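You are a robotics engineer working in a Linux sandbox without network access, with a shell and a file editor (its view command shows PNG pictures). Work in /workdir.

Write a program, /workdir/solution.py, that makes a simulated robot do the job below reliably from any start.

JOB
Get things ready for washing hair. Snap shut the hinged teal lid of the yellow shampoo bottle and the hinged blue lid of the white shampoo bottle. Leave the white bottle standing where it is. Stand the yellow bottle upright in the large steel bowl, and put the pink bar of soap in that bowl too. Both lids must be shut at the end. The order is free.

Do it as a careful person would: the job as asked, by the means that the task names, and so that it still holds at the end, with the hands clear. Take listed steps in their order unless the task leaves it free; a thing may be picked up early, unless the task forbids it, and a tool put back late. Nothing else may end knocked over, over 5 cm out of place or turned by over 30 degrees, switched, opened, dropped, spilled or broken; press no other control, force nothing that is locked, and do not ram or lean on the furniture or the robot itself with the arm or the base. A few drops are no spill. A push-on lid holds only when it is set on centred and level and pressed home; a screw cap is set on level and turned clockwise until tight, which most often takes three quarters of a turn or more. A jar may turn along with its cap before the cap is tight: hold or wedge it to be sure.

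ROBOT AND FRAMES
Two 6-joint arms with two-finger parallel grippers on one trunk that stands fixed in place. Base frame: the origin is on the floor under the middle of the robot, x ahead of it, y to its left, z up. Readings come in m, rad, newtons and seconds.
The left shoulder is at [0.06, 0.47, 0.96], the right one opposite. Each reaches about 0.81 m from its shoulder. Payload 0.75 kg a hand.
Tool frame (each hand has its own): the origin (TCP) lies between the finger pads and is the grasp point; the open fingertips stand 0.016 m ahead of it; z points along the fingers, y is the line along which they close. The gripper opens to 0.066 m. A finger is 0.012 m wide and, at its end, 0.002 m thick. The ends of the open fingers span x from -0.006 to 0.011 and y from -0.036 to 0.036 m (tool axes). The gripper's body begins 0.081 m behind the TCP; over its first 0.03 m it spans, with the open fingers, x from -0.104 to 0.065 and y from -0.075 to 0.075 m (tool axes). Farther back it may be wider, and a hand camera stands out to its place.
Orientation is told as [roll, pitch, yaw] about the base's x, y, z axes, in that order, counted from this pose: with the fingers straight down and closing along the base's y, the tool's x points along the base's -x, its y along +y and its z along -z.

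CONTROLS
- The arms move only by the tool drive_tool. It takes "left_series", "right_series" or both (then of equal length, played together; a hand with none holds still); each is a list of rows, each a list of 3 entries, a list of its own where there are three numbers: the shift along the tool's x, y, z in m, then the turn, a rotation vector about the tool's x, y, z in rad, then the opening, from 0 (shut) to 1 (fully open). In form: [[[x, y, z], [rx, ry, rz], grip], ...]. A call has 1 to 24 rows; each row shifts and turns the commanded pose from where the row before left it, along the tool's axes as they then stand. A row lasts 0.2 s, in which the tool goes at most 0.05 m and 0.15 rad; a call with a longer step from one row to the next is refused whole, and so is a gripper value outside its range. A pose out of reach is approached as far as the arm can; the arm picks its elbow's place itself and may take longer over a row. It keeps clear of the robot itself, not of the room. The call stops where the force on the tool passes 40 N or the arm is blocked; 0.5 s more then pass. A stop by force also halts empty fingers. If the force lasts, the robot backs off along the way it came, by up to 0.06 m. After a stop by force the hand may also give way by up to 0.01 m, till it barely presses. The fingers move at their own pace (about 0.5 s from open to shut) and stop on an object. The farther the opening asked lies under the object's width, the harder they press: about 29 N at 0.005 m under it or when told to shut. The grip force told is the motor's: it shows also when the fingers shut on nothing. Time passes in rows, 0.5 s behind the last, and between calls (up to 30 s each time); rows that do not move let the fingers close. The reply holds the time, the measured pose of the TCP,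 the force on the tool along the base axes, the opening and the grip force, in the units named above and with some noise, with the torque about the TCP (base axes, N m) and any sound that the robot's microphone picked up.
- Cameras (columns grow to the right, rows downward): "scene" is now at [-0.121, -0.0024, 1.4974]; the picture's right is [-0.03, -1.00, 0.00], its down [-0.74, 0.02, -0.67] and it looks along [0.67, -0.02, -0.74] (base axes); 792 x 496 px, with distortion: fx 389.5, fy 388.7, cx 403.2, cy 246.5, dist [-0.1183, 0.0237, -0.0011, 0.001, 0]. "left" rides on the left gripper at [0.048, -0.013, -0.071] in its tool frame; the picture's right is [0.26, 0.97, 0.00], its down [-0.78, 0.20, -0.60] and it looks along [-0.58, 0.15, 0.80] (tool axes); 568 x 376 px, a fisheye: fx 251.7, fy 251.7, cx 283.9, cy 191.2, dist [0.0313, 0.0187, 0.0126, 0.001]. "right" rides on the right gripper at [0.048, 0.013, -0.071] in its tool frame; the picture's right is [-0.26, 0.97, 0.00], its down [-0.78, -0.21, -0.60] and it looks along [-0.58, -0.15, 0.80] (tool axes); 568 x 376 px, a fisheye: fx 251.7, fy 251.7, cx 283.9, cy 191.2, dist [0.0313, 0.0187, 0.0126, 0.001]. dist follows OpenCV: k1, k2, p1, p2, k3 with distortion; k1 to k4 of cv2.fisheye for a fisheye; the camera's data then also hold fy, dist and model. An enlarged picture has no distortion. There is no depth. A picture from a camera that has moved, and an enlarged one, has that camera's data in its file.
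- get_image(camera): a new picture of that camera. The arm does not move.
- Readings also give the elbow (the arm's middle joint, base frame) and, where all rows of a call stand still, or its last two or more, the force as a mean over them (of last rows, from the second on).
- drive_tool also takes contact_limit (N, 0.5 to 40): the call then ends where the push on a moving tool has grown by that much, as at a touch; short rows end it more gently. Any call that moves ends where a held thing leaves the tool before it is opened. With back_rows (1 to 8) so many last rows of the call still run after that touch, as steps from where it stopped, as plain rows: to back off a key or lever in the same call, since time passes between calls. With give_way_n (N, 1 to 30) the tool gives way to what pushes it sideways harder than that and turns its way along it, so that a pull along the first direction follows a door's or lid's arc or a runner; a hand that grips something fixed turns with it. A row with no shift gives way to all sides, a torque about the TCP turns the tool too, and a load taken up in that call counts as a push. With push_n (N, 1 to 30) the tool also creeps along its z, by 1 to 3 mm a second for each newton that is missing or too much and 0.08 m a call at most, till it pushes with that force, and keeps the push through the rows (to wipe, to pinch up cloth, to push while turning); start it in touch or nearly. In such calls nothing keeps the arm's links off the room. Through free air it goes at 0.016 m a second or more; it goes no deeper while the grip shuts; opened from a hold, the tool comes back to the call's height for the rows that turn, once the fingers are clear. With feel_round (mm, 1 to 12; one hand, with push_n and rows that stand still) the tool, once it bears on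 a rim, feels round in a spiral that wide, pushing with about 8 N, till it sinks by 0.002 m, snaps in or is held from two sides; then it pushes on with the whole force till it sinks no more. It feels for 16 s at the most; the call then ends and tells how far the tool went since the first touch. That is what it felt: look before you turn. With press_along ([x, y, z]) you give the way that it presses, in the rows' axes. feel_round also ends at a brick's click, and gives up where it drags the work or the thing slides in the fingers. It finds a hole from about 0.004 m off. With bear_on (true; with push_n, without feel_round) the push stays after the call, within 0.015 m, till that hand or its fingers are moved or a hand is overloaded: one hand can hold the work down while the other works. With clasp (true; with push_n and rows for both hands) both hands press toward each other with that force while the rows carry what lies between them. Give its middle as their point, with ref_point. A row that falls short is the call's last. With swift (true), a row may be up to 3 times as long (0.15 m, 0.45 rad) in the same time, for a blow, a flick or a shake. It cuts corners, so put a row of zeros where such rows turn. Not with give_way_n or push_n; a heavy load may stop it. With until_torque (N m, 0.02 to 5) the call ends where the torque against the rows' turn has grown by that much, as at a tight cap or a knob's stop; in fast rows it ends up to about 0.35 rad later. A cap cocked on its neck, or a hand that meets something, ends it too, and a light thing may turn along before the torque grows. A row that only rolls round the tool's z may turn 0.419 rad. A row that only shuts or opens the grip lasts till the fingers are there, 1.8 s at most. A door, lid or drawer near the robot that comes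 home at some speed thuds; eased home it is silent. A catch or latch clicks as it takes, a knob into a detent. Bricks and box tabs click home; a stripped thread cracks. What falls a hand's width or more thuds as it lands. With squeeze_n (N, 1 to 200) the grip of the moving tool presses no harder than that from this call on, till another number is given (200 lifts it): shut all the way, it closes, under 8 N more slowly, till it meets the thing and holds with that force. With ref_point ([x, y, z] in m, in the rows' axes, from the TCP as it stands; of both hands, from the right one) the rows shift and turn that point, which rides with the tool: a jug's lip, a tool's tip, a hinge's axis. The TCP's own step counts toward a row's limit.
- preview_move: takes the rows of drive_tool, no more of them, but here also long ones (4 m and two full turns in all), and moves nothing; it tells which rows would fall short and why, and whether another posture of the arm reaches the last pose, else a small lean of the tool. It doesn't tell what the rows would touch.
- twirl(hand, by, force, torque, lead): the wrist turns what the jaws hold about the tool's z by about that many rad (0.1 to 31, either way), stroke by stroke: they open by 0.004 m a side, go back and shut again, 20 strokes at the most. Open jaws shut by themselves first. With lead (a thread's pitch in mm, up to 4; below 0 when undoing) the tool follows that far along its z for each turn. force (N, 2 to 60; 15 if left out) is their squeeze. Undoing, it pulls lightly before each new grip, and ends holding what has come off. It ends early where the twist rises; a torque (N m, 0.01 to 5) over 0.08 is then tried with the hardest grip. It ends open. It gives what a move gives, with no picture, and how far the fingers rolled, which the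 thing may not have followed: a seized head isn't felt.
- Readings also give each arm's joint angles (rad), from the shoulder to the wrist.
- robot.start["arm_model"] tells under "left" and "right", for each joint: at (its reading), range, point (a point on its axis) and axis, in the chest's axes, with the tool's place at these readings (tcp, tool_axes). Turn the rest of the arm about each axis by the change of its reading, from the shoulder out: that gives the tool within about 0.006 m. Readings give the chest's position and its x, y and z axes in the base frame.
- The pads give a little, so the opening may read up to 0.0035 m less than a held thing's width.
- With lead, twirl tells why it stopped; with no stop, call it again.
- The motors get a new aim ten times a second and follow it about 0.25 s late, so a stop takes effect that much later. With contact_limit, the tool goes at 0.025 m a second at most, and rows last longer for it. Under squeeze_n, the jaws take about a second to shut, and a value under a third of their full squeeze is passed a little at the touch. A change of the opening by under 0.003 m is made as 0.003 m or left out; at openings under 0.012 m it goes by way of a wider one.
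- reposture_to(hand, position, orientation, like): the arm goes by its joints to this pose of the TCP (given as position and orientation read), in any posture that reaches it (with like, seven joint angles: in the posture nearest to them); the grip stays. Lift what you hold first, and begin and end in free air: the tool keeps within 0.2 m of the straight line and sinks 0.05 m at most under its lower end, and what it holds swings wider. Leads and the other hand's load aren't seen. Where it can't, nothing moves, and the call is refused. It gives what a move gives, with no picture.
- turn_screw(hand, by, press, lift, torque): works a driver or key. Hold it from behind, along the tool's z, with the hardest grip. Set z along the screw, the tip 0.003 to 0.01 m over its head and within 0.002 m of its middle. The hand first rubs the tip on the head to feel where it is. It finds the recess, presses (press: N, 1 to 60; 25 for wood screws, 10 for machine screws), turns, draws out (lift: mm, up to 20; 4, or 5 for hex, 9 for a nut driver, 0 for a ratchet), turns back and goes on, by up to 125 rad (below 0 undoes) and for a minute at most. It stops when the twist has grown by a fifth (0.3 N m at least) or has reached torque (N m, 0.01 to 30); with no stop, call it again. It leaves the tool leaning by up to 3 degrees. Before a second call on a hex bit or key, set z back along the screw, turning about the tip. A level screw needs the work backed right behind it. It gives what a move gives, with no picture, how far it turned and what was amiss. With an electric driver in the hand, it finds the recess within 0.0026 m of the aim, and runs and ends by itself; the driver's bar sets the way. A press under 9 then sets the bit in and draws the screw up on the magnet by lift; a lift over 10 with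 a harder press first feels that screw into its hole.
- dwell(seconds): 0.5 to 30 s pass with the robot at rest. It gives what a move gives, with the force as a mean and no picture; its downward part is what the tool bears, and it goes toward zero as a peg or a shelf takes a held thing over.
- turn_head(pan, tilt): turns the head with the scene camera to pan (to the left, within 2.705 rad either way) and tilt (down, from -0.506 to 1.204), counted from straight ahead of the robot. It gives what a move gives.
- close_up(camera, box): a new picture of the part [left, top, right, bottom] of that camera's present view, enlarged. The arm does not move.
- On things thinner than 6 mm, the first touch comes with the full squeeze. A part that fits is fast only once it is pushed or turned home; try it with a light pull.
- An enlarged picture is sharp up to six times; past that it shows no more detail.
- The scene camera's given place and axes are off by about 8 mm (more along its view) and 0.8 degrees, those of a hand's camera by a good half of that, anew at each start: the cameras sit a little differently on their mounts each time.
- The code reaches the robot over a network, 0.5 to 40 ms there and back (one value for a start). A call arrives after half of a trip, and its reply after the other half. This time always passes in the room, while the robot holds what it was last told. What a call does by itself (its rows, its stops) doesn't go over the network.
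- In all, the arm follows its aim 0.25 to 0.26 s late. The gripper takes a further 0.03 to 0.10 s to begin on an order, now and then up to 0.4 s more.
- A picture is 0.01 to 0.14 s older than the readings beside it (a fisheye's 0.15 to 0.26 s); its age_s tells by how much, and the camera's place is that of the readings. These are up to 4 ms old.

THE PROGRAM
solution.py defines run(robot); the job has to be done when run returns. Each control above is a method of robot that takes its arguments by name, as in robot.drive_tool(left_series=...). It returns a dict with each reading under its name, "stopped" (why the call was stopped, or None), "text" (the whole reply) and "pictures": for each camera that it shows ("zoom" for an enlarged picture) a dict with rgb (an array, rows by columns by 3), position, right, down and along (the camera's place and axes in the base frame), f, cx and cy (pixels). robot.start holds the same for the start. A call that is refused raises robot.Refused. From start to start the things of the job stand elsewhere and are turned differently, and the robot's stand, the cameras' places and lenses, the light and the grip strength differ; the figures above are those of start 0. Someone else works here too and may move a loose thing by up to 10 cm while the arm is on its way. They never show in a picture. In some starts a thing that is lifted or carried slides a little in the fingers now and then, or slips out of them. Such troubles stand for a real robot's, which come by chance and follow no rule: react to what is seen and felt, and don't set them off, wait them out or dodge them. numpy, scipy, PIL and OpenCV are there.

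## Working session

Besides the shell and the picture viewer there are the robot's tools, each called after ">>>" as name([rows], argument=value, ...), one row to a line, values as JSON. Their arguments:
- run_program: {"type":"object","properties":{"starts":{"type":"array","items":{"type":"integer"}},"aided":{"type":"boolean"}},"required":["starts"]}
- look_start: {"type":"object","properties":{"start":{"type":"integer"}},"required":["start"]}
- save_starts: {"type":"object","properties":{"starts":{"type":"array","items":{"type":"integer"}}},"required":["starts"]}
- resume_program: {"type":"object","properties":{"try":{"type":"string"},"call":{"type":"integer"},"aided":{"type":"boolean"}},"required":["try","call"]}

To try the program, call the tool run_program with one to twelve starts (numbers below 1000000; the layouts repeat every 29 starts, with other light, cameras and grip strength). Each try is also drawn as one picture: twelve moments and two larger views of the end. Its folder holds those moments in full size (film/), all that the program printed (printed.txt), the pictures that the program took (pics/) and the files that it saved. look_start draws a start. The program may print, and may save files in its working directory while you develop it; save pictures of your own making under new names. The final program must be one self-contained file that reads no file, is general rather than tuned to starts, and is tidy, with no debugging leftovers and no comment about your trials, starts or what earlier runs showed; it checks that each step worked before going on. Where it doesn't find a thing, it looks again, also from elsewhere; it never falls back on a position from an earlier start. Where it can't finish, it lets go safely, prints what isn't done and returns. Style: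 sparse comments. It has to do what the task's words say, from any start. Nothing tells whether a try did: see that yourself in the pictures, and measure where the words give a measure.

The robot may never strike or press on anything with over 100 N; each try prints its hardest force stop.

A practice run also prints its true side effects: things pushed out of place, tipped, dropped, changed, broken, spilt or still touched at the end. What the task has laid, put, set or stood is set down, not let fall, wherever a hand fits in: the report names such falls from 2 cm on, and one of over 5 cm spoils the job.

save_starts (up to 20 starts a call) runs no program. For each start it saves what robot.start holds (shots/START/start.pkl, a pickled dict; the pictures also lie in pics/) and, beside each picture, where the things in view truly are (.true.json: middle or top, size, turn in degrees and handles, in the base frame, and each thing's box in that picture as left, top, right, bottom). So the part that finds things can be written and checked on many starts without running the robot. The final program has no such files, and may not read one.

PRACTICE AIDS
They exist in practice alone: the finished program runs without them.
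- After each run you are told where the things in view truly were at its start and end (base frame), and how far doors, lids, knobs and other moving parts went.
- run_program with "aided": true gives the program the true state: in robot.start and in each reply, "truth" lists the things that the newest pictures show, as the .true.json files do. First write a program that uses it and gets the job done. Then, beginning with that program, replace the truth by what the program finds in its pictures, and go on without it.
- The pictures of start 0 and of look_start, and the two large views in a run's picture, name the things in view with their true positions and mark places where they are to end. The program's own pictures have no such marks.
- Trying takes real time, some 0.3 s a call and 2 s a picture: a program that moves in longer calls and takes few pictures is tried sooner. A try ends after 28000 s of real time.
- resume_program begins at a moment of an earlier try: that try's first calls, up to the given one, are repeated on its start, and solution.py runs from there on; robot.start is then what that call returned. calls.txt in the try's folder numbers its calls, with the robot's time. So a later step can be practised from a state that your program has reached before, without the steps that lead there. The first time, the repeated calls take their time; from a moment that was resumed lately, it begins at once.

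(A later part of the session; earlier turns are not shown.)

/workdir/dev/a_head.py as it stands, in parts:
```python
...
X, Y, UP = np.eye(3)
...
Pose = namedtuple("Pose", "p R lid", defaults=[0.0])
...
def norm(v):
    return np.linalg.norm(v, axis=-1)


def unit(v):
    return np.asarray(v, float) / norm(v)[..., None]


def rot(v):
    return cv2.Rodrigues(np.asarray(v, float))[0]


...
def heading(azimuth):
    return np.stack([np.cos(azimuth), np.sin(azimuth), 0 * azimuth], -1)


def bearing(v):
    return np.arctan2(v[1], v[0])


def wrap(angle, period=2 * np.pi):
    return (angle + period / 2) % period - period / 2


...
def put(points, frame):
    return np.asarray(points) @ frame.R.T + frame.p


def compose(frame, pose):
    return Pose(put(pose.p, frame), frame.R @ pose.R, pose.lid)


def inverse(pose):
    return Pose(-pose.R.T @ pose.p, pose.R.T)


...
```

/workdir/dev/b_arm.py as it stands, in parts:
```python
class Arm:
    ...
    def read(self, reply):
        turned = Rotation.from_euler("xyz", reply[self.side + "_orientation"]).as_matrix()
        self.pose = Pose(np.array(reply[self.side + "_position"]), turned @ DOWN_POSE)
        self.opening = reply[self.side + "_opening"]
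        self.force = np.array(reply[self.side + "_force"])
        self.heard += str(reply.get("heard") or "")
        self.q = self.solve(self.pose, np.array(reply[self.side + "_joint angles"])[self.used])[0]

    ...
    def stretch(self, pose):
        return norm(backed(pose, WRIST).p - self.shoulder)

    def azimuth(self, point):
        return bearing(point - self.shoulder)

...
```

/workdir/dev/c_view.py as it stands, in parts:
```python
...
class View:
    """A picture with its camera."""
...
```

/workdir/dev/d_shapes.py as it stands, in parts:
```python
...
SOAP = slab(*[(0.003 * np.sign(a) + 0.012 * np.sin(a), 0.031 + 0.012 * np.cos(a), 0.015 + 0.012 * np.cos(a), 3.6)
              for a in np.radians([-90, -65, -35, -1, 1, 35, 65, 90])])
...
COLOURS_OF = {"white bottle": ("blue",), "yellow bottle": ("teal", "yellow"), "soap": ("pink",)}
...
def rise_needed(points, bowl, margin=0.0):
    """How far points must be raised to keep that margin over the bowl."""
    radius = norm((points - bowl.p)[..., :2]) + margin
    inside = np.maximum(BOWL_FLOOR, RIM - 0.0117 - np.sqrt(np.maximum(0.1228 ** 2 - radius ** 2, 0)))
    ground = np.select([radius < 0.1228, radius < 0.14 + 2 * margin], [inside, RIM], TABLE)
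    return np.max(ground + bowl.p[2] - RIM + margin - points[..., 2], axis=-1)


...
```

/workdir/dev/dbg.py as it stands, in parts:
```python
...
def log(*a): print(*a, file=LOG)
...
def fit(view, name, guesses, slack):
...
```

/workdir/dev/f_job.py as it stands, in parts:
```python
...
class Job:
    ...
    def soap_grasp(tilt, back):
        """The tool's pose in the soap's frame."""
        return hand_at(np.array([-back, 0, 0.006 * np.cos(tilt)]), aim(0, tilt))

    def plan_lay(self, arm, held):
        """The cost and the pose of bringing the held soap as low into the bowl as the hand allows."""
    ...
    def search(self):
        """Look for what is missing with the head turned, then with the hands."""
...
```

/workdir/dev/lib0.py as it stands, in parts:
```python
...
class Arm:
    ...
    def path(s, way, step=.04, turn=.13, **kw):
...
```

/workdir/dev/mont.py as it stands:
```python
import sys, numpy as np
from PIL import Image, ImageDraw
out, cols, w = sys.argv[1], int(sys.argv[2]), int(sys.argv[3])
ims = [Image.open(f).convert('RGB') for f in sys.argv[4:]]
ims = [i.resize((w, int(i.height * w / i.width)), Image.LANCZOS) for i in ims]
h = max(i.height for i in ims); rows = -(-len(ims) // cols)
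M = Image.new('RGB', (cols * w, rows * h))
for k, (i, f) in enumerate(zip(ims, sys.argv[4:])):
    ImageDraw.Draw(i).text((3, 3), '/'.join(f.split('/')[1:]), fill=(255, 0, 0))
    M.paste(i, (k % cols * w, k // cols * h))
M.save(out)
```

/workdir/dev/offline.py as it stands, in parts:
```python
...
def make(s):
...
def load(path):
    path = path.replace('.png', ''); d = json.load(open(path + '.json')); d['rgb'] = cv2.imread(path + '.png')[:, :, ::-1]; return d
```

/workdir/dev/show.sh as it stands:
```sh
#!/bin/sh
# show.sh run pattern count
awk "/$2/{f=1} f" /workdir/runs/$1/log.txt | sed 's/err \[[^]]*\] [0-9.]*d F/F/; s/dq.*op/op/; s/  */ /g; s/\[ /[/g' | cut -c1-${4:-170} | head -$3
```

View /tmp/m.png

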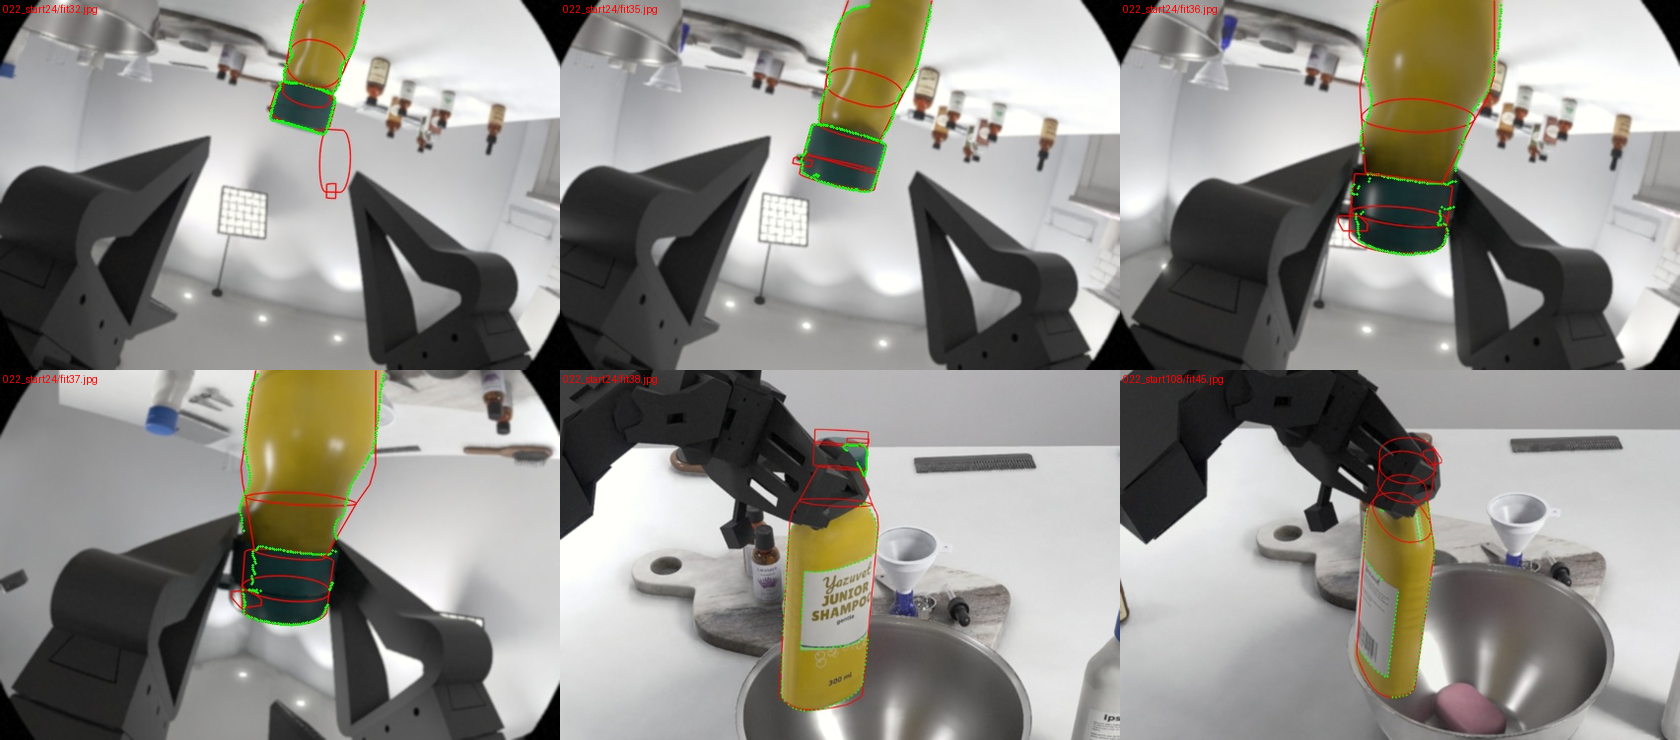

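```bash
cd /workdir; cat > dev/an_stand.py <<'E'
import sys,glob,re
for f in sorted(sum([glob.glob('/workdir/runs/'+g+'/log.txt') for g in sys.argv[1:]],[])):
    L=open(f).read().split('\n')
    idx=[i for i,l in enumerate(L) if l.startswith('> stand_bottle')]
    if not idx: continue
    i=idx[0]
    g=max(j for j in range(i) if L[j].startswith('> grasp yellow'))
    pre=[l for l in L[:g] if 'fit' in l and 'yellow' in l][-1]
    def up(l): return re.search(r'up \[([^]]*)\]',l).group(1).split()
    def err(l):
        m=re.search(r'\| err \[([^]]*)\]',l); return [round(float(x)) for x in m.group(1).split()] if m else None
    fits=[l for l in L[i:] if 'fit' in l and 'yellow' in l][:2]
    r=next((j for j in range(i,len(L)) if L[j].startswith(('> release','< stand'))),len(L))
    T=lambda a,b:[m for l in L[a:b] for m in re.findall(r'y\[[^]]*\] y-?\d+ t(\d+)',l)]
    print(f.split('/')[-2][:13].ljust(13),'pre',err(pre),up(pre),'| t',''.join(x+',' for x in T(g,i)),'| hand',err(fits[0]),up(fits[0]),'| scene',err(fits[1]),up(fits[1]),'| t',','.join(T(i,r)))
E
python dev/an_stand.py '020*' '021*' '022*' | sed "s/'//g"
```

```text
020_start12   pre [2, 5, 6] [-2.3, 6.2] | t 1,2,1, | hand [-1, 6, 2] [1.5, 0.8] | scene [2, 3, -2] [-2.4, 4.] | t 5,5,0,0,2,2,2
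020_start18   pre [4, 8, 8] [-4.1, 2.9] | t 1,1,2, | hand [-2, 3, 5] [-0.8, 0.9] | scene [-1, -4, 3] [2.7, 0.8] | t 1,1,2,3,3,3
020_start2    pre [-7, -10, -12] [3.1, -10.3] | t 1,4,4, | hand [3, -1, -3] [-5.4, 3.6] | scene [-1, 3, -1] [-0.2, 3.3] | t 3,1,1,2,1
020_start20   pre [0, 2, 5] [0.9, 5.6] | t 1,1, | hand [0, 7, -3] [-4.6, 4.1] | scene [0, 2, -1] [-1.4, 0.8] | t 3,1,1,2,2,2
020_start23   pre [-4, -3, -6] [-1.7, 1.3] | t 1,2,1, | hand [0, 0, -8] [0.4, -1.2] | scene [-5, 3, -5] [-0.7, 3.1] | t 4,4,4,4,2,2Traceback (most recent call last):
  File "/workdir/dev/an_stand.py", line 15, in <module>
    print(f.split('/')[-2][:13].ljust(13),'pre',err(pre),up(pre),'| t',''.join(x+',' for x in T(g,i)),'| hand',err(fits[0]),up(fits[0]),'| scene',err(fits[1]),up(fits[1]),'| t',','.join(T(i,r)))
                                                                                                                   ~~~~^^^
IndexError: list index out of range
```

```bash
cd /workdir; dev/show.sh 022_start105 "> lay_soap" 12 210; echo; grep -n -B6 -A6 "fell short" runs/022_start112/log.txt | sed 's/err \[[^]]*\] [0-9.]*d F/F/; s/  */ /g' | cut -c1-220 | head -24
```

```text
> lay_soap
 #96 r t=118.5 to [0.589 -0.03 1.041] F [-25. -20. -3.] q [0.7 -0.01 0.89 0.01] op 0.0538 s[0.6, -0.022, 1.031] y32 t158
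 fit32 soap q=0.98 p [0.602 -0.022 1.03 ] yaw -144 up [-14.9 -13.1] lid 0 moved [-1.3 0.9 0.5] | err [1.9 0.1 -0.9] 4.5d lid 0 0.0s
 survey: missing [] score 0.63 shift [0.009 0.009 -0.003] bowl err [3. 2.] 
 #100 r t=121.0 to [0.62 -0.004 0.933] F [-12. -10. 1.] q [0.69 0.01 0.65 -0.01] op 0.0538 s[0.63, 0.007, 0.928] y33 t161
 #101 r t=122.5 to [0.62 -0.003 0.908] F [4. 2. 6.] q [0.74 -0. 0.58 0. ] op 0.0538 s[0.63, 0.006, 0.898] y32 t160
> release
 #102 grip 1.0 0.0656 0.1 s[0.61, -0.013, 0.869] y34 t169
 #103 r t=125.3 to [0.62 -0.004 0.933] F [-0. -1. -9.] q [0.69 -0.02 0.65 0.02] op 0.0656 
 fit33 soap q=0.11 p [0.637 0.001 0.899] yaw -156 up [-25.4 -14.8] lid 0 moved [5.1 -3.6 2.3] | err [26.9 14.4 29.5] -10.0d lid 0 0.0s
 #105 r t=127.5 to [0.598 -0.022 1.037] F [2. 2. -8.] q [0.7 0.01 0.82 -0.01] op 0.0656 
> take_stock

109- fit27 soap q=0.94 p [0.499 0.227 0.94 ] yaw 94 up [-6.3 2.2] lid 0 moved [-2.2 -0.7 -4.3] | err [-1.2 1. 0.6] -1.2d lid 0 0.0s
110-> deliver_soap
111-> plan_meeting
112-< plan_meeting 0.3s ((-0.5258324441903784), (Pose(p=([0.536, 0.011, 1.141]), R=([[ 0.985, 0. , 0.174], [ 0.174, -0. , -0.985], [-0. , 1. , -0. ]]), lid=0.0), Pose(p=([-0.016, -0. , -0.007]), R=([[-0.94 , 0. , 0.342],
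113-> hand_over
114- ?? call 91 t: 99.8 left_position: [0.6193, 0.148, 1.2856] left_orientation: [1.682, -0.157, -2.105] left_force: [-7.6, 8.4, 1.4] left_torque: [0.24, 0.25, 0.27] left_opening: 0.0524 left_grip_force: 31.7 left_joint 
115:< hand_over TROUBLE the left arm did not get there: it fell short
116:< deliver_soap TROUBLE the left arm did not get there: it fell short
117:< take_soap TROUBLE the left arm did not get there: it fell short
118-> take_stock
119- survey: missing [] score 0.71 shift [-0.003 -0.01 -0.012] bowl err [3. 1.] s[0.61, 0.12, 1.293] y56 t95
120-> deliver_soap
121-> plan_meeting
122-< plan_meeting 0.3s ((-0.5277383865558128), (Pose(p=([0.536, 0.011, 1.141]), R=([[ 0.985, 0. , 0.174], [ 0.174, -0. , -0.985], [-0. , 1. , -0. ]]), lid=0.0), Pose(p=([-0.016, -0. , -0.007]), R=([[-0.94 , 0. , 0.342],
123-> hand_over
```

```bash
cd /workdir; sed -i 's/    r=next(/    if len(fits)<2: continue\n    r=next(/' dev/an_stand.py; python dev/an_stand.py '020*' '021*' '022*' | sed "s/'//g" | tail -n +6; grep -A3 -E "^ *9[01]\b" runs/022_start112/calls.txt | cut -c1-300 | head -5; ls runs/022_start112 | grep -v fit
```

```text
020_start9    pre [-1, 5, 2] [-4.4, -0.4] | t 0,1,1, | hand [-5, -1, 5] [-0.7, -0.8] | scene [-5, -2, -1] [3.7, -1.9] | t 5,1,1,1,1,1,1
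021_start100  pre [-2, -11, 4] [-0.4, -0.3] | t 1,1,1, | hand [-4, -4, 4] [-0.7, -1.1] | scene [0, -1, 4] [2.9, -1.2] | t 2,2,1,2,4,4,4,4,4
021_start101  pre [-3, -3, 0] [-6.6, -0.7] | t 1,1, | hand [-2, 2, 0] [0.9, 2.3] | scene [0, -3, 0] [3.9, -8.8] | t 9,9,1,1,2,2
021_start102  pre [-1, 2, 0] [0.9, 0.6] | t 0,1,1, | hand [0, 5, 1] [-4.5, -1.7] | scene [-4, 1, -1] [-3.7, -3.3] | t 4,2,1,2,2,2,2
021_start103  pre [5, -4, 15] [-3.2, -5.5] | t 1,1, | hand [2, 1, -6] [-1.1, -1.4] | scene [4, -1, -4] [5.5, 0.8] | t 5,0,0,2,2,2,3,3
021_start104  pre [-4, -8, -8] [-1.4, -0.5] | t 1,2,3, | hand [2, 3, -11] [1.1, -1.9] | scene [7, 0, -4] [6.2, 2.3] | t 5,5,2,3,2,2,2,2
021_start105  pre [4, 8, 10] [-4.9, 3.4] | t 1,1, | hand [-1, 3, 4] [-0.1, -0.3] | scene [-3, 3, -1] [0.6, -1.3] | t 2,2,1,3,3,4
021_start106  pre [4, 4, 7] [3.1, 4.1] | t 1,1,1, | hand [-3, 9, 4] [1.6, -2.4] | scene [1, -1, -2] [-0.4, -4.3] | t 5,2,2,4,5,5,5,5,5,6
021_start28   pre [-1, -3, -2] [-1.7, -3.7] | t 1,1,1, | hand [-3, 0, -1] [-0.6, -1.2] | scene [-1, -5, 3] [5.6, 0.2] | t 4,1,2,1,1,2
021_start4    pre [2, 1, 5] [-1.6, 3.1] | t 1,0, | hand [-1, 1, 0] [-0.2, 0.2] | scene [-1, 2, -1] [0.2, -0.] | t 1,1,1,4,5,5,5,5,6
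022_start103  pre [-9, -8, -14] [0.8, -8.] | t 5,4,5, | hand [0, -5, -5] [-6., 1.] | scene [0, -2, -2] [6.8, 1.2] | t 6,1,1,1,1
022_start105  pre [4, 8, 9] [-5.2, 3.9] | t 1,0, | hand [-2, 4, 4] [0.4, -0.1] | scene [-10, 2, 4] [1.4, -1.1] | t 4,2,2,4,5
022_start107  pre [2, 0, 1] [1.8, -5.7] | t 1,1,1, | hand [6, 4, -4] [-3.6, 4.] | scene [6, -3, -3] [-0.7, 4.3] | t 5,5,2,2,1,1
022_start108  pre [6, 21, 14] [-0.7, 5.5] | t 1,2, | hand [-6, 4, 12] [-0.3, -0.2] | scene [-22, -1, 10] [-3.8, -6.6] | t 7,4,2,9,10,10
022_start109  pre [3, -1, 4] [0.4, -2.6] | t 0,1,3, | hand [3, -4, -5] [1.1, -1.] | scene [3, 0, -3] [2.1, 3.7] | t 5,1,2,0,0
022_start110  pre [-4, -1, -6] [-1.7, -0.5] | t 8,8,8, | hand [2, -3, -9] [-2.2, 0.7] | scene [9, 3, -2] [3.1, 4.6] | t 5,2,3,3,3,4,4
022_start111  pre [9, 14, -5] [2.4, -2.3] | t 1,1,2, | hand [9, 8, -5] [-2., 1.4] | scene [1, -1, 1] [1.2, -0.9] | t 0,1,1,2,2,2,2,3
022_start112  pre [2, 12, -9] [2.8, 2.] | t 1,0, | hand [6, 5, -3] [-0., -0.7] | scene [5, 1, -3] [-1.4, -0.9] | t 2,2,1,1,2,2,2,2,2,3
022_start2    pre [-7, -8, -10] [1.2, -3.5] | t 3,4,3, | hand [1, -2, -4] [-0.4, 1.] | scene [0, 2, -3] [1.9, 3.5] | t 5,1,1,2,2,2,2
022_start24   pre [6, 16, -5] [-1., -2.7] | t 7,7,7, | hand [22, -1, 0] [5.3, -2.9] | scene [39, 3, -6] [23.4, -5.1] | t 7,7
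90 94.6 s get_image
91 99.8 s drive_tool
92 99.9 s get_image
93 100.0 s close_up
94 103.2 s drive_tool
calls.txt
film
film.png
log.txt
pics
printed.txt
solution.py
tau.txt
```

```bash
cd /workdir; cat dev/offline.py dev/t_plan.py dev/lay.py; ls runs/022_start108/pics | tail -8; grep -h -A1 "^> release" runs/02[012]*/log.txt | grep -c "s\["; python - <<'E'
import glob,re
for f in sorted(glob.glob('/workdir/runs/02[012]*/log.txt')):
    L=open(f).read().split('\n')
    i=next((i for i,l in enumerate(L) if l.startswith('> lay_soap')),None)
    if i is None: continue
    r=next((j for j in range(i,len(L)) if L[j].startswith('> release')),None)
    if r is None: continue
    a=re.findall(r's\[([^]]*)\] y-?\d+ t(\d+)','\n'.join(L[i:r]))[-1]
    z=float(a[0].split(',')[2]); print(f.split('/')[-2][4:],L[r-1].split()[1],round((z-.869)*1000),'t'+a[1],end=' | ')
E
```

```text
import sys, pickle, time, types
sys.path.insert(0, '/workdir/dev')
for f in ('a_head', 'c_view', 'd_shapes', 'b_arm', 'e_eyes', 'f_job'): exec(open(f'/workdir/dev/{f}.py').read())
from lay import layout
np.set_printoptions(precision=3, suppress=True, linewidth=220)
def make(s):
    st = pickle.load(open(f'/workdir/shots/{s}/start.pkl', 'rb')); st['pictures'] = {}
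    job = Job(types.SimpleNamespace(start=st)); T = layout(s)
    Yb, S = T['junior shampoo bottle'], T['bar of soap']
    job.things.update({'bowl': Pose(np.r_[T['steel mixing bowl']['centre'][:2], RIM], np.eye(3)),
        'white bottle': Pose(np.array(T['shampoo bottle flip lid']['pivot']) + [.021, 0, -.001], np.eye(3), 1.75),
        'yellow bottle': Pose(np.r_[Yb['centre'][:2], 1.045], rot(np.radians(Yb['yaw'] - 90) * UP), 1.92),
        'soap': Pose(np.array(S['centre']), rot(np.radians(S['yaw']) * UP))})
    return job
import json, glob
def load(path):
    path = path.replace('.png', ''); d = json.load(open(path + '.json')); d['rgb'] = cv2.imread(path + '.png')[:, :, ::-1]; return d
exec(open('/workdir/dev/offline.py').read())
for s in range(29):
    job = make(s); out = []; t0 = time.time()
    for name in ('white bottle', 'yellow bottle'):
        arm = job.nearer_arm(name); b = job.things[name]
        try:
            az, tilt = job.plan_sweep(arm, name); R = job.plan_press(arm, name)
            out.append('swing %4.0f off %4.0f tilt %.0f q5 %5.2f press %.0f' % (*np.degrees([wrap(az - arm.azimuth(b.p)), wrap(az - bearing(b.R[:, 0])), tilt]), arm.posture(job.sweep_way(b, az, tilt)[0])[4], np.degrees(np.arccos(-R[2, 2]))))
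        except Trouble as t: out.append(str(t))
    print(s, ' | '.join(out), '%.1fs' % (time.time() - t0))
import json, numpy as np
def layout(s):
    T = {}
    for c in ('left', 'right', 'scene'):
        for t in json.load(open(f'/workdir/shots/{s}/pics/000_{c}.true.json'))['things']: T[t['name']] = t
    return T
if __name__ == '__main__':
  rows = []
  for s in range(29):
    T = layout(s); B = np.array(T['steel mixing bowl']['centre'][:2]); S = np.array(T['bar of soap']['centre'][:2]); Y = np.array(T['junior shampoo bottle']['centre'][:2]); W = np.array(T['shampoo bottle flip lid']['pivot'][:2]) + [.021, 0]
    l, r = np.array([.06, .47]), np.array([.06, -.47]); n = np.linalg.norm
    rows.append((n(B-l), n(B-r), s, n(S-l), n(Y-l), n(W-r), n(W-B), n(S-B), n(Y-B), n(S-Y), B[0]-(W[0]-.2)))
  for r in sorted(rows): print('Dl %.3f Dr %.3f s %2d  soap %.2f Y %.2f W %.2f | W-B %.2f S-B %.2f Y-B %.2f S-Y %.2f edge %.2f' % r)
157_scene.json
157_scene.png
158_zoom.json
158_zoom.png
159_scene.json
159_scene.png
160_zoom.json
160_zoom.png
39
start12 l 0 t1 | start18 r 18 t160 | start2 l 4 t4 | start20 l 5 t11 | start23 l 2 t5 | start28 r 1 t177 | start9 l 0 t3 | start100 r 0 t175 | start101 l 0 t1 | start102 l 2 t2 | start103 l 9 t5 | start104 l 1 t8 | start105 r 32 t165 | start106 l 0 t0 | start28 r 0 t174 | start4 r 2 t172 | start103 l 10 t5 | start105 r 29 t160 | start107 l 2 t4 | start108 r 7 t179 | start109 r 5 t169 | start110 l 6 t4 | start111 l 9 t18 | start112 r 1 t172 | start2 l 2 t2 | start24 l 8 t16 | 
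```

```bash
cd /workdir; cat > dev/t_lay.py <<'E'
exec(open('/workdir/dev/offline.py').read())
job = make(int(sys.argv[1])); arm = job.right; bowl = job.things['bowl']; print('D', norm((bowl.p - arm.shoulder)[:2]))
for back in (.019, .026):
  for tilt in (10, 20, 30, 40, 50, 60, 70, 80):
    g = job.soap_grasp(np.radians(tilt), back); held = inverse(g); c, goal = job.plan_lay(arm, held)
    if goal is None: continue
    s = compose(goal, held); print(back, tilt, 'cost %.2f' % c, 'hand tilt %.0f' % np.degrees(np.arccos(-goal.R[2, 2])), 'off %.3f' % ((s.p - bowl.p) @ heading(arm.azimuth(bowl.p))), 'z %.0f' % ((s.p[2] - .869) * 1e3), 'touch %.0f' % (rise_needed(put(SOAP, s), bowl) * 1e3), 'hand %.0f' % (rise_needed(put(arm.body[arm.body[:, 2] < -.03], goal), bowl, .008) * 1e3), 'stretch %.3f' % arm.stretch(goal))
E
python dev/t_lay.py 18; python dev/lay.py | tail -12 | cut -c1-30; ls runs/022_start105/film
```

```text
D 0.7057393286476247
0.019 10 cost 2.86 hand tilt 46 off 0.033 z 36 touch -19 hand 0 stretch 0.583
0.019 20 cost 2.68 hand tilt 46 off 0.033 z 33 touch -20 hand 0 stretch 0.583
0.019 30 cost 2.53 hand tilt 46 off 0.034 z 30 touch -22 hand 0 stretch 0.583
0.019 40 cost 2.38 hand tilt 46 off 0.033 z 27 touch -23 hand 0 stretch 0.583
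0.019 50 cost 2.07 hand tilt 46 off 0.033 z 25 touch -16 hand 0 stretch 0.583
0.019 60 cost 1.84 hand tilt 46 off 0.032 z 22 touch -10 hand 0 stretch 0.583
0.019 70 cost 1.66 hand tilt 46 off 0.030 z 20 touch -5 hand 0 stretch 0.583
0.019 80 cost 1.52 hand tilt 46 off 0.029 z 18 touch -2 hand 0 stretch 0.583
0.026 10 cost 3.17 hand tilt 46 off 0.038 z 40 touch -23 hand 0 stretch 0.583
0.026 20 cost 2.91 hand tilt 46 off 0.040 z 36 touch -23 hand 0 stretch 0.583
0.026 30 cost 2.68 hand tilt 46 off 0.040 z 32 touch -24 hand 0 stretch 0.583
0.026 40 cost 2.30 hand tilt 46 off 0.040 z 28 touch -19 hand 0 stretch 0.583
0.026 50 cost 1.89 hand tilt 46 off 0.040 z 24 touch -11 hand 0 stretch 0.583
0.026 60 cost 1.59 hand tilt 46 off 0.038 z 21 touch -4 hand 0 stretch 0.583
0.026 70 cost 1.44 hand tilt 46 off 0.037 z 17 touch 2 hand 0 stretch 0.583
0.026 80 cost 1.43 hand tilt 46 off 0.035 z 17 touch 3 hand -3 stretch 0.584
Dl 0.676 Dr 0.618 s  3  soap 0
Dl 0.680 Dr 0.639 s  9  soap 0
Dl 0.696 Dr 0.614 s 27  soap 0
Dl 0.706 Dr 0.639 s 25  soap 0
Dl 0.710 Dr 0.605 s  1  soap 0
Dl 0.728 Dr 0.583 s 13  soap 0
Dl 0.728 Dr 0.661 s 21  soap 0
Dl 0.729 Dr 0.706 s 18  soap 0
Dl 0.732 Dr 0.637 s 28  soap 0
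Dl 0.737 Dr 0.606 s  4  soap 0
Dl 0.737 Dr 0.416 s  5  soap 0
Dl 0.758 Dr 0.623 s 22  soap 0
00_0s.png
01_14s.png
02_38s.png
03_54s.png
04_72s.png
05_88s.png
06_114s.png
07_133s.png
08_152s.png
09_161s.png
10_174s.png
11_197s.png
```

```bash
cd /workdir; cat > dev/mk_load.py <<'E'
exec(open('/workdir/dev/offline.py').read())
import re, os
def vec(s): return np.array([float(x) for x in re.split(r'[ ,]+', s.strip())])
def pose_of(l):
    p = vec(re.search(r' p \[([^]]*)\]', l).group(1)); yaw = np.radians(float(re.search(r'yaw (-?\d+)', l).group(1))); up = np.radians(vec(re.search(r'up \[([^]]*)\]', l).group(1)))
    err = vec(re.search(r'\| err \[([^]]*)\]', l).group(1)) / 1e3; dy = np.radians(float(re.search(r'\] (-?[\d.]+)d lid', l).group(1)))
    return Pose(p, rot(np.r_[-up[1], up[0], 0]) @ rot(yaw * UP), .03), p - err, yaw - dy
data = []
for f in sorted(glob.glob('/workdir/runs/02[012]*/log.txt')):
    L = open(f).read().split('\n'); d = os.path.dirname(f)
    i = next((i for i, l in enumerate(L) if l.startswith('> stand_bottle')), None)
    if i is None: continue
    js = [j for j in range(i, len(L)) if 'fit' in L[j] and 'yellow' in L[j]][:2]
    if len(js) < 2: continue
    g = max(j for j in range(i) if L[j].startswith('> grasp yellow')); pre = pose_of([l for l in L[:g] if 'fit' in l and 'yellow' in l][-1])[0]
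    hand, cap, yaw = pose_of(L[js[0]]); old = pose_of(L[js[1]])[0]
    centre = vec(re.findall(r'y\[([^]]*)\]', '\n'.join(L[:js[1]]))[-1]); z = unit(cap - centre)
    true = Pose(cap, rot(np.r_[-z[1], z[0], 0]) @ rot(yaw * UP))
    sv = L[js[1] - 1]; shift = vec(re.search(r'shift \[([^]]*)\]', sv).group(1)); berr = vec(re.search(r'bowl err \[([^]]*)\]', sv).group(1)) / 1e3
    ref = cv2.imread(d + '/fit%02d.jpg' % int(re.search(r'fit(\d+)', L[js[1]]).group(1))).astype(float)[::8, ::8].mean(2)
    zs = sorted(glob.glob(d + '/pics/*_zoom.png'))[-12:]
    best = max(zs, key=lambda z: np.corrcoef(cv2.resize(cv2.imread(z), (568, 376)).astype(float)[::8, ::8].mean(2).ravel(), ref.ravel())[0, 1])
    data.append(dict(run=d[-12:], pic=best, shift=shift, berr=np.r_[berr, 0], hand=tuple(hand), true=tuple(true), old=tuple(old), pre=tuple(pre)))
pickle.dump(data, open('/workdir/dev/load.pkl', 'wb')); print(len(data))
E
python dev/mk_load.py; cat > dev/t_load.py <<'E'
exec(open('/workdir/dev/offline.py').read())
D = pickle.load(open('/workdir/dev/load.pkl', 'rb'))
def errs(p, d):
    t = Pose(*d['true']); b = put([0, 0, -.195], p) - put([0, 0, -.195], t) - d['berr']; return np.r_[b * 1e3, np.degrees(p.R[:2, 2] - t.R[:2, 2]), np.degrees(wrap(bearing(p.R[:, 0]) - bearing(t.R[:, 0]), np.pi))]
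def report(name, E):
    E = np.array(E); print(name.ljust(22), 'mean', E.mean(0).round(1), 'sd', E.std(0).round(1), 'max', np.abs(E).max(0).round(0))
views = [View(load(d['pic']), d['shift']) for d in D]
report('hand', [errs(Pose(*d['hand']), d) for d in D]); report('old', [errs(Pose(*d['old']), d) for d in D])
if __name__ == '__main__':
  for cols in (('teal', 'yellow'), ('yellow',)):
    COLOURS_OF['yellow bottle'] = cols
    for slack in ((.02, .02, .005, .08, .08, .1), (.006, .006, .005, .04, .04, .1), (.004, .004, .004, .02, .02, .05), (.002, .002, .002, .01, .01, .03)):
        report(str(len(cols)) + str(slack[::2]), [errs(fit(v, 'yellow bottle', [Pose(*d['hand'])], np.r_[slack, .01])[0], d) for v, d in zip(views, D)])
E
python dev/t_load.py
```

```text
25
hand                   mean [ 8.9  0.6 -1.4 -2.2  0.1 -3. ] sd [11.6 10.2  5.1  3.2  3.5  5.7] max [42. 31. 11. 12. 10. 20.]
old                    mean [-1.7 -0.3 -0.2  0.8 -0.1 -0.7] sd [5.1 1.5 3.7 3.9 0.4 2.4] max [20.  3. 10. 18.  1.  7.]
2(0.02, 0.005, 0.08)   mean [-2.7  1.5 -1.1  0.6 -0.3 -0.3] sd [10.   7.6  3.   1.6  0.9  3.2] max [49. 38.  8.  4.  4. 13.]
2(0.006, 0.005, 0.04)  mean [-1.4  1.3 -1.3  0.2 -0.3 -0.6] sd [5.4 7.  3.9 1.4 1.  2.3] max [22. 35. 14.  4.  5.  6.]
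2(0.004, 0.004, 0.02)  mean [ 0.7  0.7 -1.9 -0.7 -0.1 -1.5] sd [4.6 6.9 4.6 1.9 1.5 2.8] max [13. 33. 14.  6.  6.  9.]
2(0.002, 0.002, 0.01)  mean [ 4.5 -0.8 -2.7 -1.5  0.2 -2.4] sd [9.5 6.2 4.6 2.7 2.4 4.8] max [36. 21. 10. 10.  9. 18.]
1(0.02, 0.005, 0.08)   mean [-2.8  1.4 -1.   0.6 -0.3 -0.2] sd [9.9 7.6 2.8 1.2 0.9 3.1] max [49. 38.  8.  3.  4. 13.]
1(0.006, 0.005, 0.04)  mean [-1.5  1.3 -1.3  0.3 -0.3 -0.5] sd [5.1 7.1 3.7 1.2 1.  2.1] max [22. 35. 14.  4.  5.  6.]
1(0.004, 0.004, 0.02)  mean [ 0.7  0.6 -2.  -0.7 -0.1 -1.6] sd [5.  7.  4.7 1.8 1.5 2.9] max [13. 33. 14.  6.  6.  9.]
1(0.002, 0.002, 0.01)  mean [ 4.7 -0.9 -2.9 -1.6  0.2 -2.5] sd [9.3 6.2 4.7 2.7 2.4 5. ] max [36. 21. 10. 10.  9. 19.]
```

```bash
cd /workdir; cat > dev/t_load2.py <<'E'
__name__ = 'x'
exec(open('/workdir/dev/t_load.py').read())
COLOURS_OF['yellow bottle'] = ('yellow',)
E = []
for v, d in zip(views, D):
    p, q = fit(v, 'yellow bottle', [Pose(*d['hand'])], np.r_[.006, .006, .004, .05, .05, .1, .01]); e = errs(p, d)
    if np.abs(e[:2]).max() > 5 or np.abs(e[3:5]).max() > 2.5: print(d['run'], d['pic'][-12:], 'q %.2f' % q, e.round(0), 'hand', errs(Pose(*d['hand']), d).round(0), 'z err pre %.0f' % ((Pose(*d['pre']).p[2] - 1.045) * 1e3))
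E
python dev/t_load2.py
```

```text
hand                   mean [ 8.9  0.6 -1.4 -2.2  0.1 -3. ] sd [11.6 10.2  5.1  3.2  3.5  5.7] max [42. 31. 11. 12. 10. 20.]
old                    mean [-1.7 -0.3 -0.2  0.8 -0.1 -0.7] sd [5.1 1.5 3.7 3.9 0.4 2.4] max [20.  3. 10. 18.  1.  7.]
021_start100 157_zoom.png q 0.99 [-5.  3.  3. -0. -1. -2.] hand [ 4. -0.  4. -3. -1. -2.] z err pre 4
022_start108 160_zoom.png q 0.94 [-11.  -1.   7.  -1.   1.  -5.] hand [ -8. -19.  11.  -1.   7.  -6.] z err pre 14
s/022_start2 241_zoom.png q 0.56 [-30.  36.  -9.   5.  -5.   8.] hand [10.  4. -4. -3. -2.  1.] z err pre -10
/022_start24 130_zoom.png q 0.98 [ 2.  1. -4.  4.  0. -2.] hand [ 22. -10.  -1.   1.   2. -20.] z err pre -5
```

```bash
cd /workdir; dev/show.sh 022_start2 "> grasp yellow" 7 200; echo ...; grep -A5 "> grasp yellow" runs/022_start2/log.txt | tail -6 | sed 's/err \[[^]]*\] [0-9.]*d F/F/; s/dq.*op/op/; s/  */ /g' | cut -c1-200; cat dev/an_slip.py | head -20; python dev/an_slip.py '022*' | cut -c1-200 | head -20
```

```text
> grasp yellow bottle
 #101 grip 0.0 0.0411 33.0 y[0.524, 0.243, 0.948] y-75 t3
 #102 l t=127.5 to [0.521 0.234 1.052] F [0. -0. -13.] q [1.63 1.01 0.95 -1.48] op 0.0411 y[0.521, 0.242, 0.961] y-75 t4
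 fit36 yellow bottle q=0.83 p [0.521 0.236 1.048] yaw -161 up [5.8 -7.6] lid 3 moved [1.9 -0.6 0.8] | err [-6.1 -7.6 -9.2] 4.4d lid -0.0 0.0s
 #104 l t=130.2 to [0.521 0.234 1.177] F [-19. 2. -14.] q [1.23 0.84 1.21 -1.11] op 0.0408 y[0.519, 0.237, 1.099] y-77 t3
> stand_bottle
 #105 l t=134.9 to [0.378 -0.098 1.187] F [-12. 24. -17.] q [0.91 -0.17 0.68 0.13] op 0.0403 y[0.374, -0.102, 1.097] y-62 t5
...
> grasp yellow bottle
 #191 grip 0.0 0.0387 32.7 y[0.406, -0.078, 0.951] y-67 t0
 #192 r t=248.8 to [ 0.407 -0.073 1.064] F [ 2. 2. -14.] q [ 1.78 0.76 0.48 -0.94] op 0.0385 y[0.403, -0.08, 0.962] y-67 t1
 fit65 yellow bottle q=0.76 p [ 0.403 -0.076 1.059] yaw -153 up [-2.6 2.9] lid 4 moved [-0.2 0.1 0.1] | err [-0.9 3.3 0.1] 4.4d lid -0.0 0.0s
 #194 r t=251.4 to [ 0.407 -0.073 1.189] F [-10. -8. -11.] q [ 1.36 0.44 0.85 -0.53] op 0.0385 y[0.406, -0.078, 1.099] y-67 t0
> stand_bottle
import re, glob, sys, numpy as np
for f in sorted(glob.glob(f'/workdir/runs/{sys.argv[1]}_*/log.txt')):
    L = open(f).read().split('\n'); out = []; hold = None; pre = []
    for l in L:
        if l.startswith('> grasp'): hold = l[8]
        if l.startswith('> release'): hold = None
        m = re.search(r'fit\d+ (soap|yellow).*?moved \[([^]]*)\]', l)
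        if m and hold == m.group(1)[0]: out.append(hold + '%.0f' % np.linalg.norm(np.array(m.group(2).split(), float)))
        m = re.search(r' op ([\d.]+)', l)
        if m and hold and float(m.group(1)) < .03: out.append('LOST')
        for k in 'syb':
            m = re.search(r' ' + k + r'\[([^]]*)\]', l)
            if m and not any(x.startswith('> grasp') for x in L[:L.index(l)]): pre.append((k, np.array(eval(m.group(1)))))
    mv = {k: max([np.linalg.norm(p - next(q for kk, q in pre if kk == k)) for kk, p in pre if kk == k], default=0) for k in 'syb'}
    print(f.split('/')[-2], ' '.join(out), {k: round(v * 1e3) for k, v in mv.items() if v > .008})
022_start103 s4 s2 y7 y6 y5 {}
022_start105 s5 s7 s18 s0 s3 s3 s2 y4 y1 y8 {}
022_start107 s3 s1 y4 y4 y7 {'s': 64}
022_start108 s6 s1 s46 s1 s4 s5 s4 y5 y1 y17 {}
022_start109 s5 s2 s11 s1 s6 s0 s7 s3 y2 y2 y5 {}
022_start110 s4 s1 y3 y1 y11 {'s': 81}
022_start111 s3 s1 y3 y1 y12 {}
022_start112 s5 s2 s27 s0 s3 s6 s2 y3 y0 y4 {}
022_start2 s4 s0 y2 y2 y3 y2 y1 y1 y19 y0 y1 y1 {}
022_start24 s4 s1 y8 y13 y19 {}
```

```bash
cd /workdir; dev/show.sh 022_start2 "> stand_bottle" 70 190 | grep -v -E "plan_|white|nudge"
```

```text
> stand_bottle
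 #105 l t=134.9 to [0.378 -0.098 1.187] F [-12. 24. -17.] q [0.91 -0.17 0.68 0.13] op 0.0403 y[0.374, -0.102, 1.097] y-62 t5
 fit37 yellow bottle q=0.88 p [0.38 -0.098 1.189] yaw -150 up [-0.4 1. ] lid 2 moved [-0.3 -1. 1.5] | err [1.1 -1.5 -3.7] 1.0d lid -0.0 0.0s
 survey: missing [] score 0.74 shift [-0.004 0.001 -0.002] bowl err [2. 2.] 
 fit38 yellow bottle q=0.68 p [0.379 -0.094 1.19 ] yaw -153 up [1.9 3.5] lid 2 moved [-0.7 3.2 0.7] | err [0.3 1.8 -3. ] -1.8d lid -0.0 0.0s
 #111 l t=138.0 to [0.378 -0.101 1.095] F [1. -5. 4.] q [1.2 -0.28 0.44 0.19] op 0.0403 y[0.375, -0.099, 1.008] y-63 t1
 #112 l t=139.8 to [0.378 -0.101 1.065] F [1. -5. 5.] q [1.3 -0.34 0.34 0.25] op 0.0403 y[0.377, -0.095, 0.978] y-63 t1
 #113 l t=142.5 to [0.412 -0.077 1.047] F [-3. 0. 2.] q [1.35 -0.11 0.27 0.02] op 0.0403 s[0.448, -0.054, 0.869] y-65 t5 y[0.407, -0.075, 0.961] y-62 t2
> release
 #119 grip 1.0 0.066 0.0 y[0.405, -0.076, 0.951] y-62 t0
 #120 l t=149.8 to [0.382 -0.033 1.072] F [9. -16. 0.] q [1.58 -0.17 0.22 0.06] op 0.066 y[0.389, -0.074, 0.951] y-76 t0 b[0.424, -0.065, 0.912] y176 t0
> take_stock
 #122 l t=155.9 to [0.25 0.52 1.2 ] F [0. -2. -8.] q [1.49 0.02 2.06 -0.28] op 0.066 
 fit40 yellow bottle q=0.91 p [0.397 -0.073 1.04 ] yaw 178 up [-12.7 0.6] lid 4 moved [-13. 0. -0.2] | err [8.7 1.2 -8.7] -16.0d lid -0.0 0.1s
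 fit41 soap q=0.35 p [0.44 -0.022 0.868] yaw -118 up [10.6 16.9] lid 0 moved [10.4 43.3 0.4] | err [-9.9 30.5 -1.4] -53.2d lid 0 0.0s
 fit42 soap q=0.35 p [0.433 -0.01 0.867] yaw -8 up [1.5 3. ] lid 0 moved [-0.1 1.7 -0.4] | err [-16.9 43.2 -2.4] 56.9d lid 0 0.1s
 survey: missing [] score 0.83 shift [-0.004 0.001 -0.002] bowl err [1. 2.] 
> take_bottle 1
 #129 r t=168.9 to [0.34 -0.093 1.079] F [0. 1. 7.] q [1.85 -0.99 0.85 1.36] op 0.0658 
 fit43 yellow bottle q=0.84 p [0.386 -0.07 1.047] yaw -171 up [0.7 3.1] lid 5 moved [-11.6 3.4 6.6] | err [-2.9 4.6 -2.1] -5.6d lid -0.0 0.1s
 fit44 yellow bottle q=0.84 p [0.386 -0.07 1.048] yaw -169 up [0. 3.] lid 5 moved [0.1 -0. 0.7] | err [-2.7 4.5 -1.5] -3.2d lid -0.0 0.1s
 #132 r t=170.8 to [0.366 -0.082 1.061] F [-3. 0. 4.] q [1.88 -0.88 0.54 1.1 ] op 0.0658 
 fit45 yellow bottle q=0.78 p [0.387 -0.07 1.048] yaw -163 up [-0.8 2.5] lid 4 moved [0.7 -0.7 0.3] | err [-2. 3.8 -1.2] 2.9d lid -0.0 0.1s
 #134 r t=172.3 to [0.388 -0.069 1.044] F [-10. -12. -2.] q [1.87 -0.79 0.37 0.93] op 0.0658 
> grasp yellow bottle
 #135 grip 0.0 0.039 32.9 y[0.39, -0.073, 0.951] y-75 t0
 #136 r t=175.1 to [0.389 -0.069 1.066] F [2. 1. -14.] q [1.81 -0.66 0.43 0.8 ] op 0.039 y[0.39, -0.076, 0.963] y-76 t2 ylid 0.0
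 fit46 yellow bottle q=0.78 p [0.388 -0.069 1.061] yaw -163 up [-1.4 4.5] lid 4 moved [-0.2 1.7 1.2] | err [-2.8 4.2 0. ] 2.8d lid 0.0 0.0s
 #138 r t=177.8 to [0.389 -0.069 1.19 ] F [-7. -12. -15.] q [1.44 -0.37 0.78 0.44] op 0.039 y[0.39, -0.074, 1.096] y-75 t0
> stand_bottle
 #139 r t=179.1 to [0.38 -0.095 1.186] F [10. 15. 6.] q [1.57 -0.06 0.68 0.16] op 0.039 y[0.377, -0.091, 1.092] y-68 t4
 fit47 yellow bottle q=0.85 p [0.377 -0.094 1.19 ] yaw -158 up [-0.2 -0.9] lid 3 moved [-0. -0.8 -0.2] | err [-2.6 3.1 0.9] 0.7d lid 0.0 0.0s
 survey: missing [] score 0.71 shift [-0.004 0.001 -0.002] bowl err [1. 2.] 
 fit48 yellow bottle q=0.99 p [0.376 -0.094 1.19 ] yaw -158 up [1.3 -3. ] lid 3 moved [-0.6 0.1 0.1] | err [-3.1 3.2 1. ] 0.1d lid 0.0 0.0s
 #145 r t=182.2 to [0.381 -0.094 1.098] F [-0. 1. 5.] q [1.84 -0.05 0.41 0.09] op 0.039 y[0.38, -0.098, 1.005] y-66 t1
 #146 r t=184.0 to [0.381 -0.094 1.068] F [3. 1. 5.] q [1.91 -0.11 0.32 0.14] op 0.039 y[0.38, -0.098, 0.975] y-66 t0
 #147 r t=186.9 to [0.415 -0.071 1.05 ] F [-13. -12. -7.] q [1.81 0. 0.29 0.03] op 0.039 y[0.409, -0.076, 0.954] y-66 t2 ylid -0.0
> release
 #152 grip 1.0 0.066 0.1 y[0.401, -0.08, 0.952] y-65 t3
 #153 r t=193.5 to [0.383 -0.107 1.089] F [11. 12. 2.] q [1.9 0.03 0.36 0. ] op 0.066 y[0.407, -0.077, 0.952] y-65 t1
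> take_stock
 #154 r t=198.5 to [0.25 -0.52 1.2 ] F [2. 2. -10.] q [1.49 0.01 2.07 -0.26] op 0.066 y[0.405, -0.078, 0.951] y-65 t0
 fit50 yellow bottle q=0.90 p [0.411 -0.076 1.044] yaw -171 up [-13.2 1.2] lid 0 moved [-2.4 -5.8 -5.4] | err [5.8 1.5 -5.4] -16.0d lid -0.0 0.2s
 fit51 soap q=0.39 p [0.438 -0.009 0.867] yaw 152 up [10.2 5.8] lid 0 moved [8.6 56.8 -0.2] | err [-11.7 44.1 -2. ] 37.0d lid 0 0.0s
 fit52 soap q=0.35 p [0.44 -0.009 0.867] yaw 152 up [6.9 4.6] lid 0 moved [3.7 2.3 -0.3] | err [-10.5 43.5 -2.3] 37.3d lid 0 0.1s
 survey: missing [] score 0.82 shift [-0.004 0.001 -0.002] bowl err [1. 2.] 
> take_bottle 2
 #161 r t=210.6 to [0.36 -0.11 1.082] F [-0. -1. 4.] q [1.94 -0.78 0.53 0.96] op 0.066 
 fit53 yellow bottle q=0.80 p [0.404 -0.074 1.048] yaw -160 up [0.1 3.4] lid 3 moved [-7.3 2.7 4.7] | err [-1.4 4.1 -0.8] -5.0d lid -0.0 0.1s
 fit54 yellow bottle q=0.81 p [0.404 -0.074 1.049] yaw -158 up [0.1 3.4] lid 5 moved [0.6 0. 0.8] | err [-0.8 4.2 0.1] -3.2d lid -0.0 0.1s
 #164 r t=212.5 to [0.388 -0.09 1.062] F [-10. -10. -3.] q [1.9 -0.23 0.31 0.27] op 0.066 
 #165 r t=213.9 to [0.388 -0.09 1.062] F [-1. 1. 5.] q [1.91 -0.23 0.3 0.26] op 0.066 
 #166 r t=215.1 to [0.388 -0.09 1.062] F [-10. -10. -6.] q [1.9 -0.21 0.31 0.24] op 0.066 
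 fit55 yellow bottle q=0.90 p [0.404 -0.074 1.049] yaw -148 up [-2.1 2.7] lid 4 moved [-0. -0.7 -0.5] | err [-0.8 3.4 -0.4] 7.4d lid -0.0 0.1s
 #168 r t=216.4 to [0.405 -0.073 1.045] F [-13. -8. -4.] q [1.84 0.53 0.32 -0.62] op 0.066 
```

```bash
cd /workdir; python dev/mont.py /tmp/m.png 3 520 runs/022_start2/fit40.jpg runs/022_start2/fit50.jpg runs/022_start2/fit41.jpg; grep -E "#11[3-9]|#120" runs/022_start2/log.txt | sed 's/  */ /g' | cut -c1-150
```

```text
 #113 l t=142.5 to [ 0.412 -0.077 1.047] err [-3.5 -2.7 -0.1] 1.3d F [-3. 0. 2.] q [ 1.35 -0.11 0.27 0.02] dq 0.01 op 0.0403 s[0.448, -0.054, 0.869] y
 #114 nudge [ 408.5 -79.8 1045. ] [ 1. -4. 5.] s[0.449, -0.053, 0.869] y-65 t5 y[0.408, -0.075, 0.958] y-62 t2 b[0.423, -0.066, 0.912] y176 t0
 #115 nudge [ 408.3 -79.6 1041.3] [ 1. -3. 5.] s[0.45, -0.053, 0.869] y-65 t5 y[0.408, -0.075, 0.955] y-62 t2 b[0.423, -0.065, 0.912] y176 t0
 #116 nudge [ 408.6 -80. 1038.3] [ 0. -3. 5.] y[0.408, -0.075, 0.952] y-62 t2 b[0.424, -0.065, 0.912] y177 t0
 #117 nudge [ 408.9 -80.4 1038.3] [ 3. -8. 6.] 
 #118 nudge [ 409.2 -80.5 1038.3] [ 3. -7. 8.] s[0.45, -0.053, 0.869] y-65 t6
 #119 grip 1.0 0.066 0.0 y[0.405, -0.076, 0.951] y-62 t0
 #120 l t=149.8 to [ 0.382 -0.033 1.072] err [2.2 2.4 7.2] 1.0d F [ 9. -16. 0.] q [ 1.58 -0.17 0.22 0.06] dq 0.01 op 0.066 y[0.389, -0.074, 0.951] y-7
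```

View /tmp/m.png

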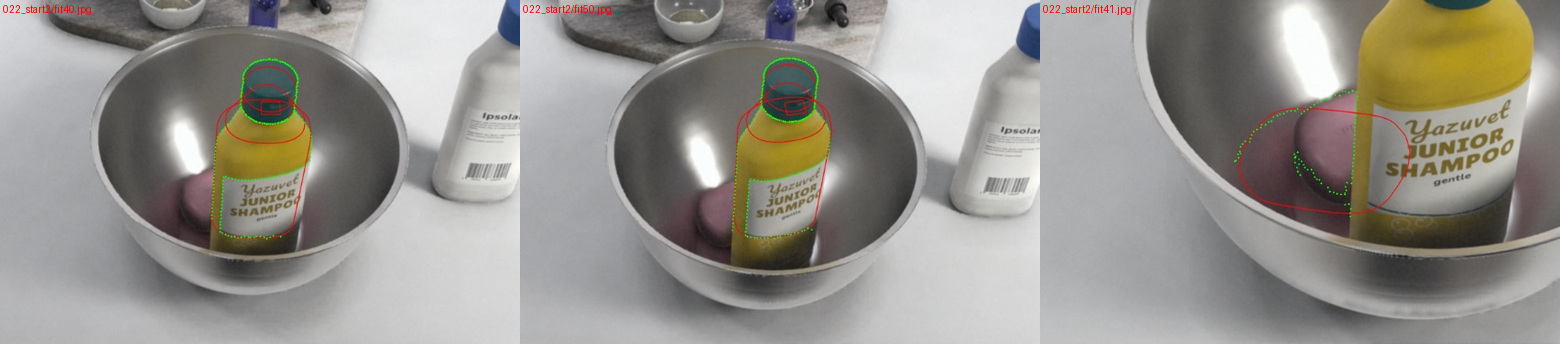

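```bash
cd /workdir; cat > solution.py <<'E'
def show(r, tag):
    t = r['truth']; t = t.get('things', t) if isinstance(t, dict) else t
    T = {x['name']: x for x in t}; y = T.get('junior shampoo bottle')
    print(tag, r['t'], r['left_position'], r['left_orientation'], y and (y['centre'], y['yaw'], y['tilt']))
def run(robot):
    show(robot.get_image(camera='scene'), 'start')
    show(robot.dwell(seconds=1), 'dwell'); show(robot.dwell(seconds=2), 'dwell')
    for i in range(5):
        show(robot.drive_tool(left_series=[[[0.002, 0, -0.015], [0, 0, 0], 1.0]]), 'back')
E
grep -n -E "^(118|119|120) " runs/022_start2/calls.txt
```

```text
118:118 146.2 s drive_tool
119:119 147.5 s drive_tool
120:120 149.8 s drive_tool
```

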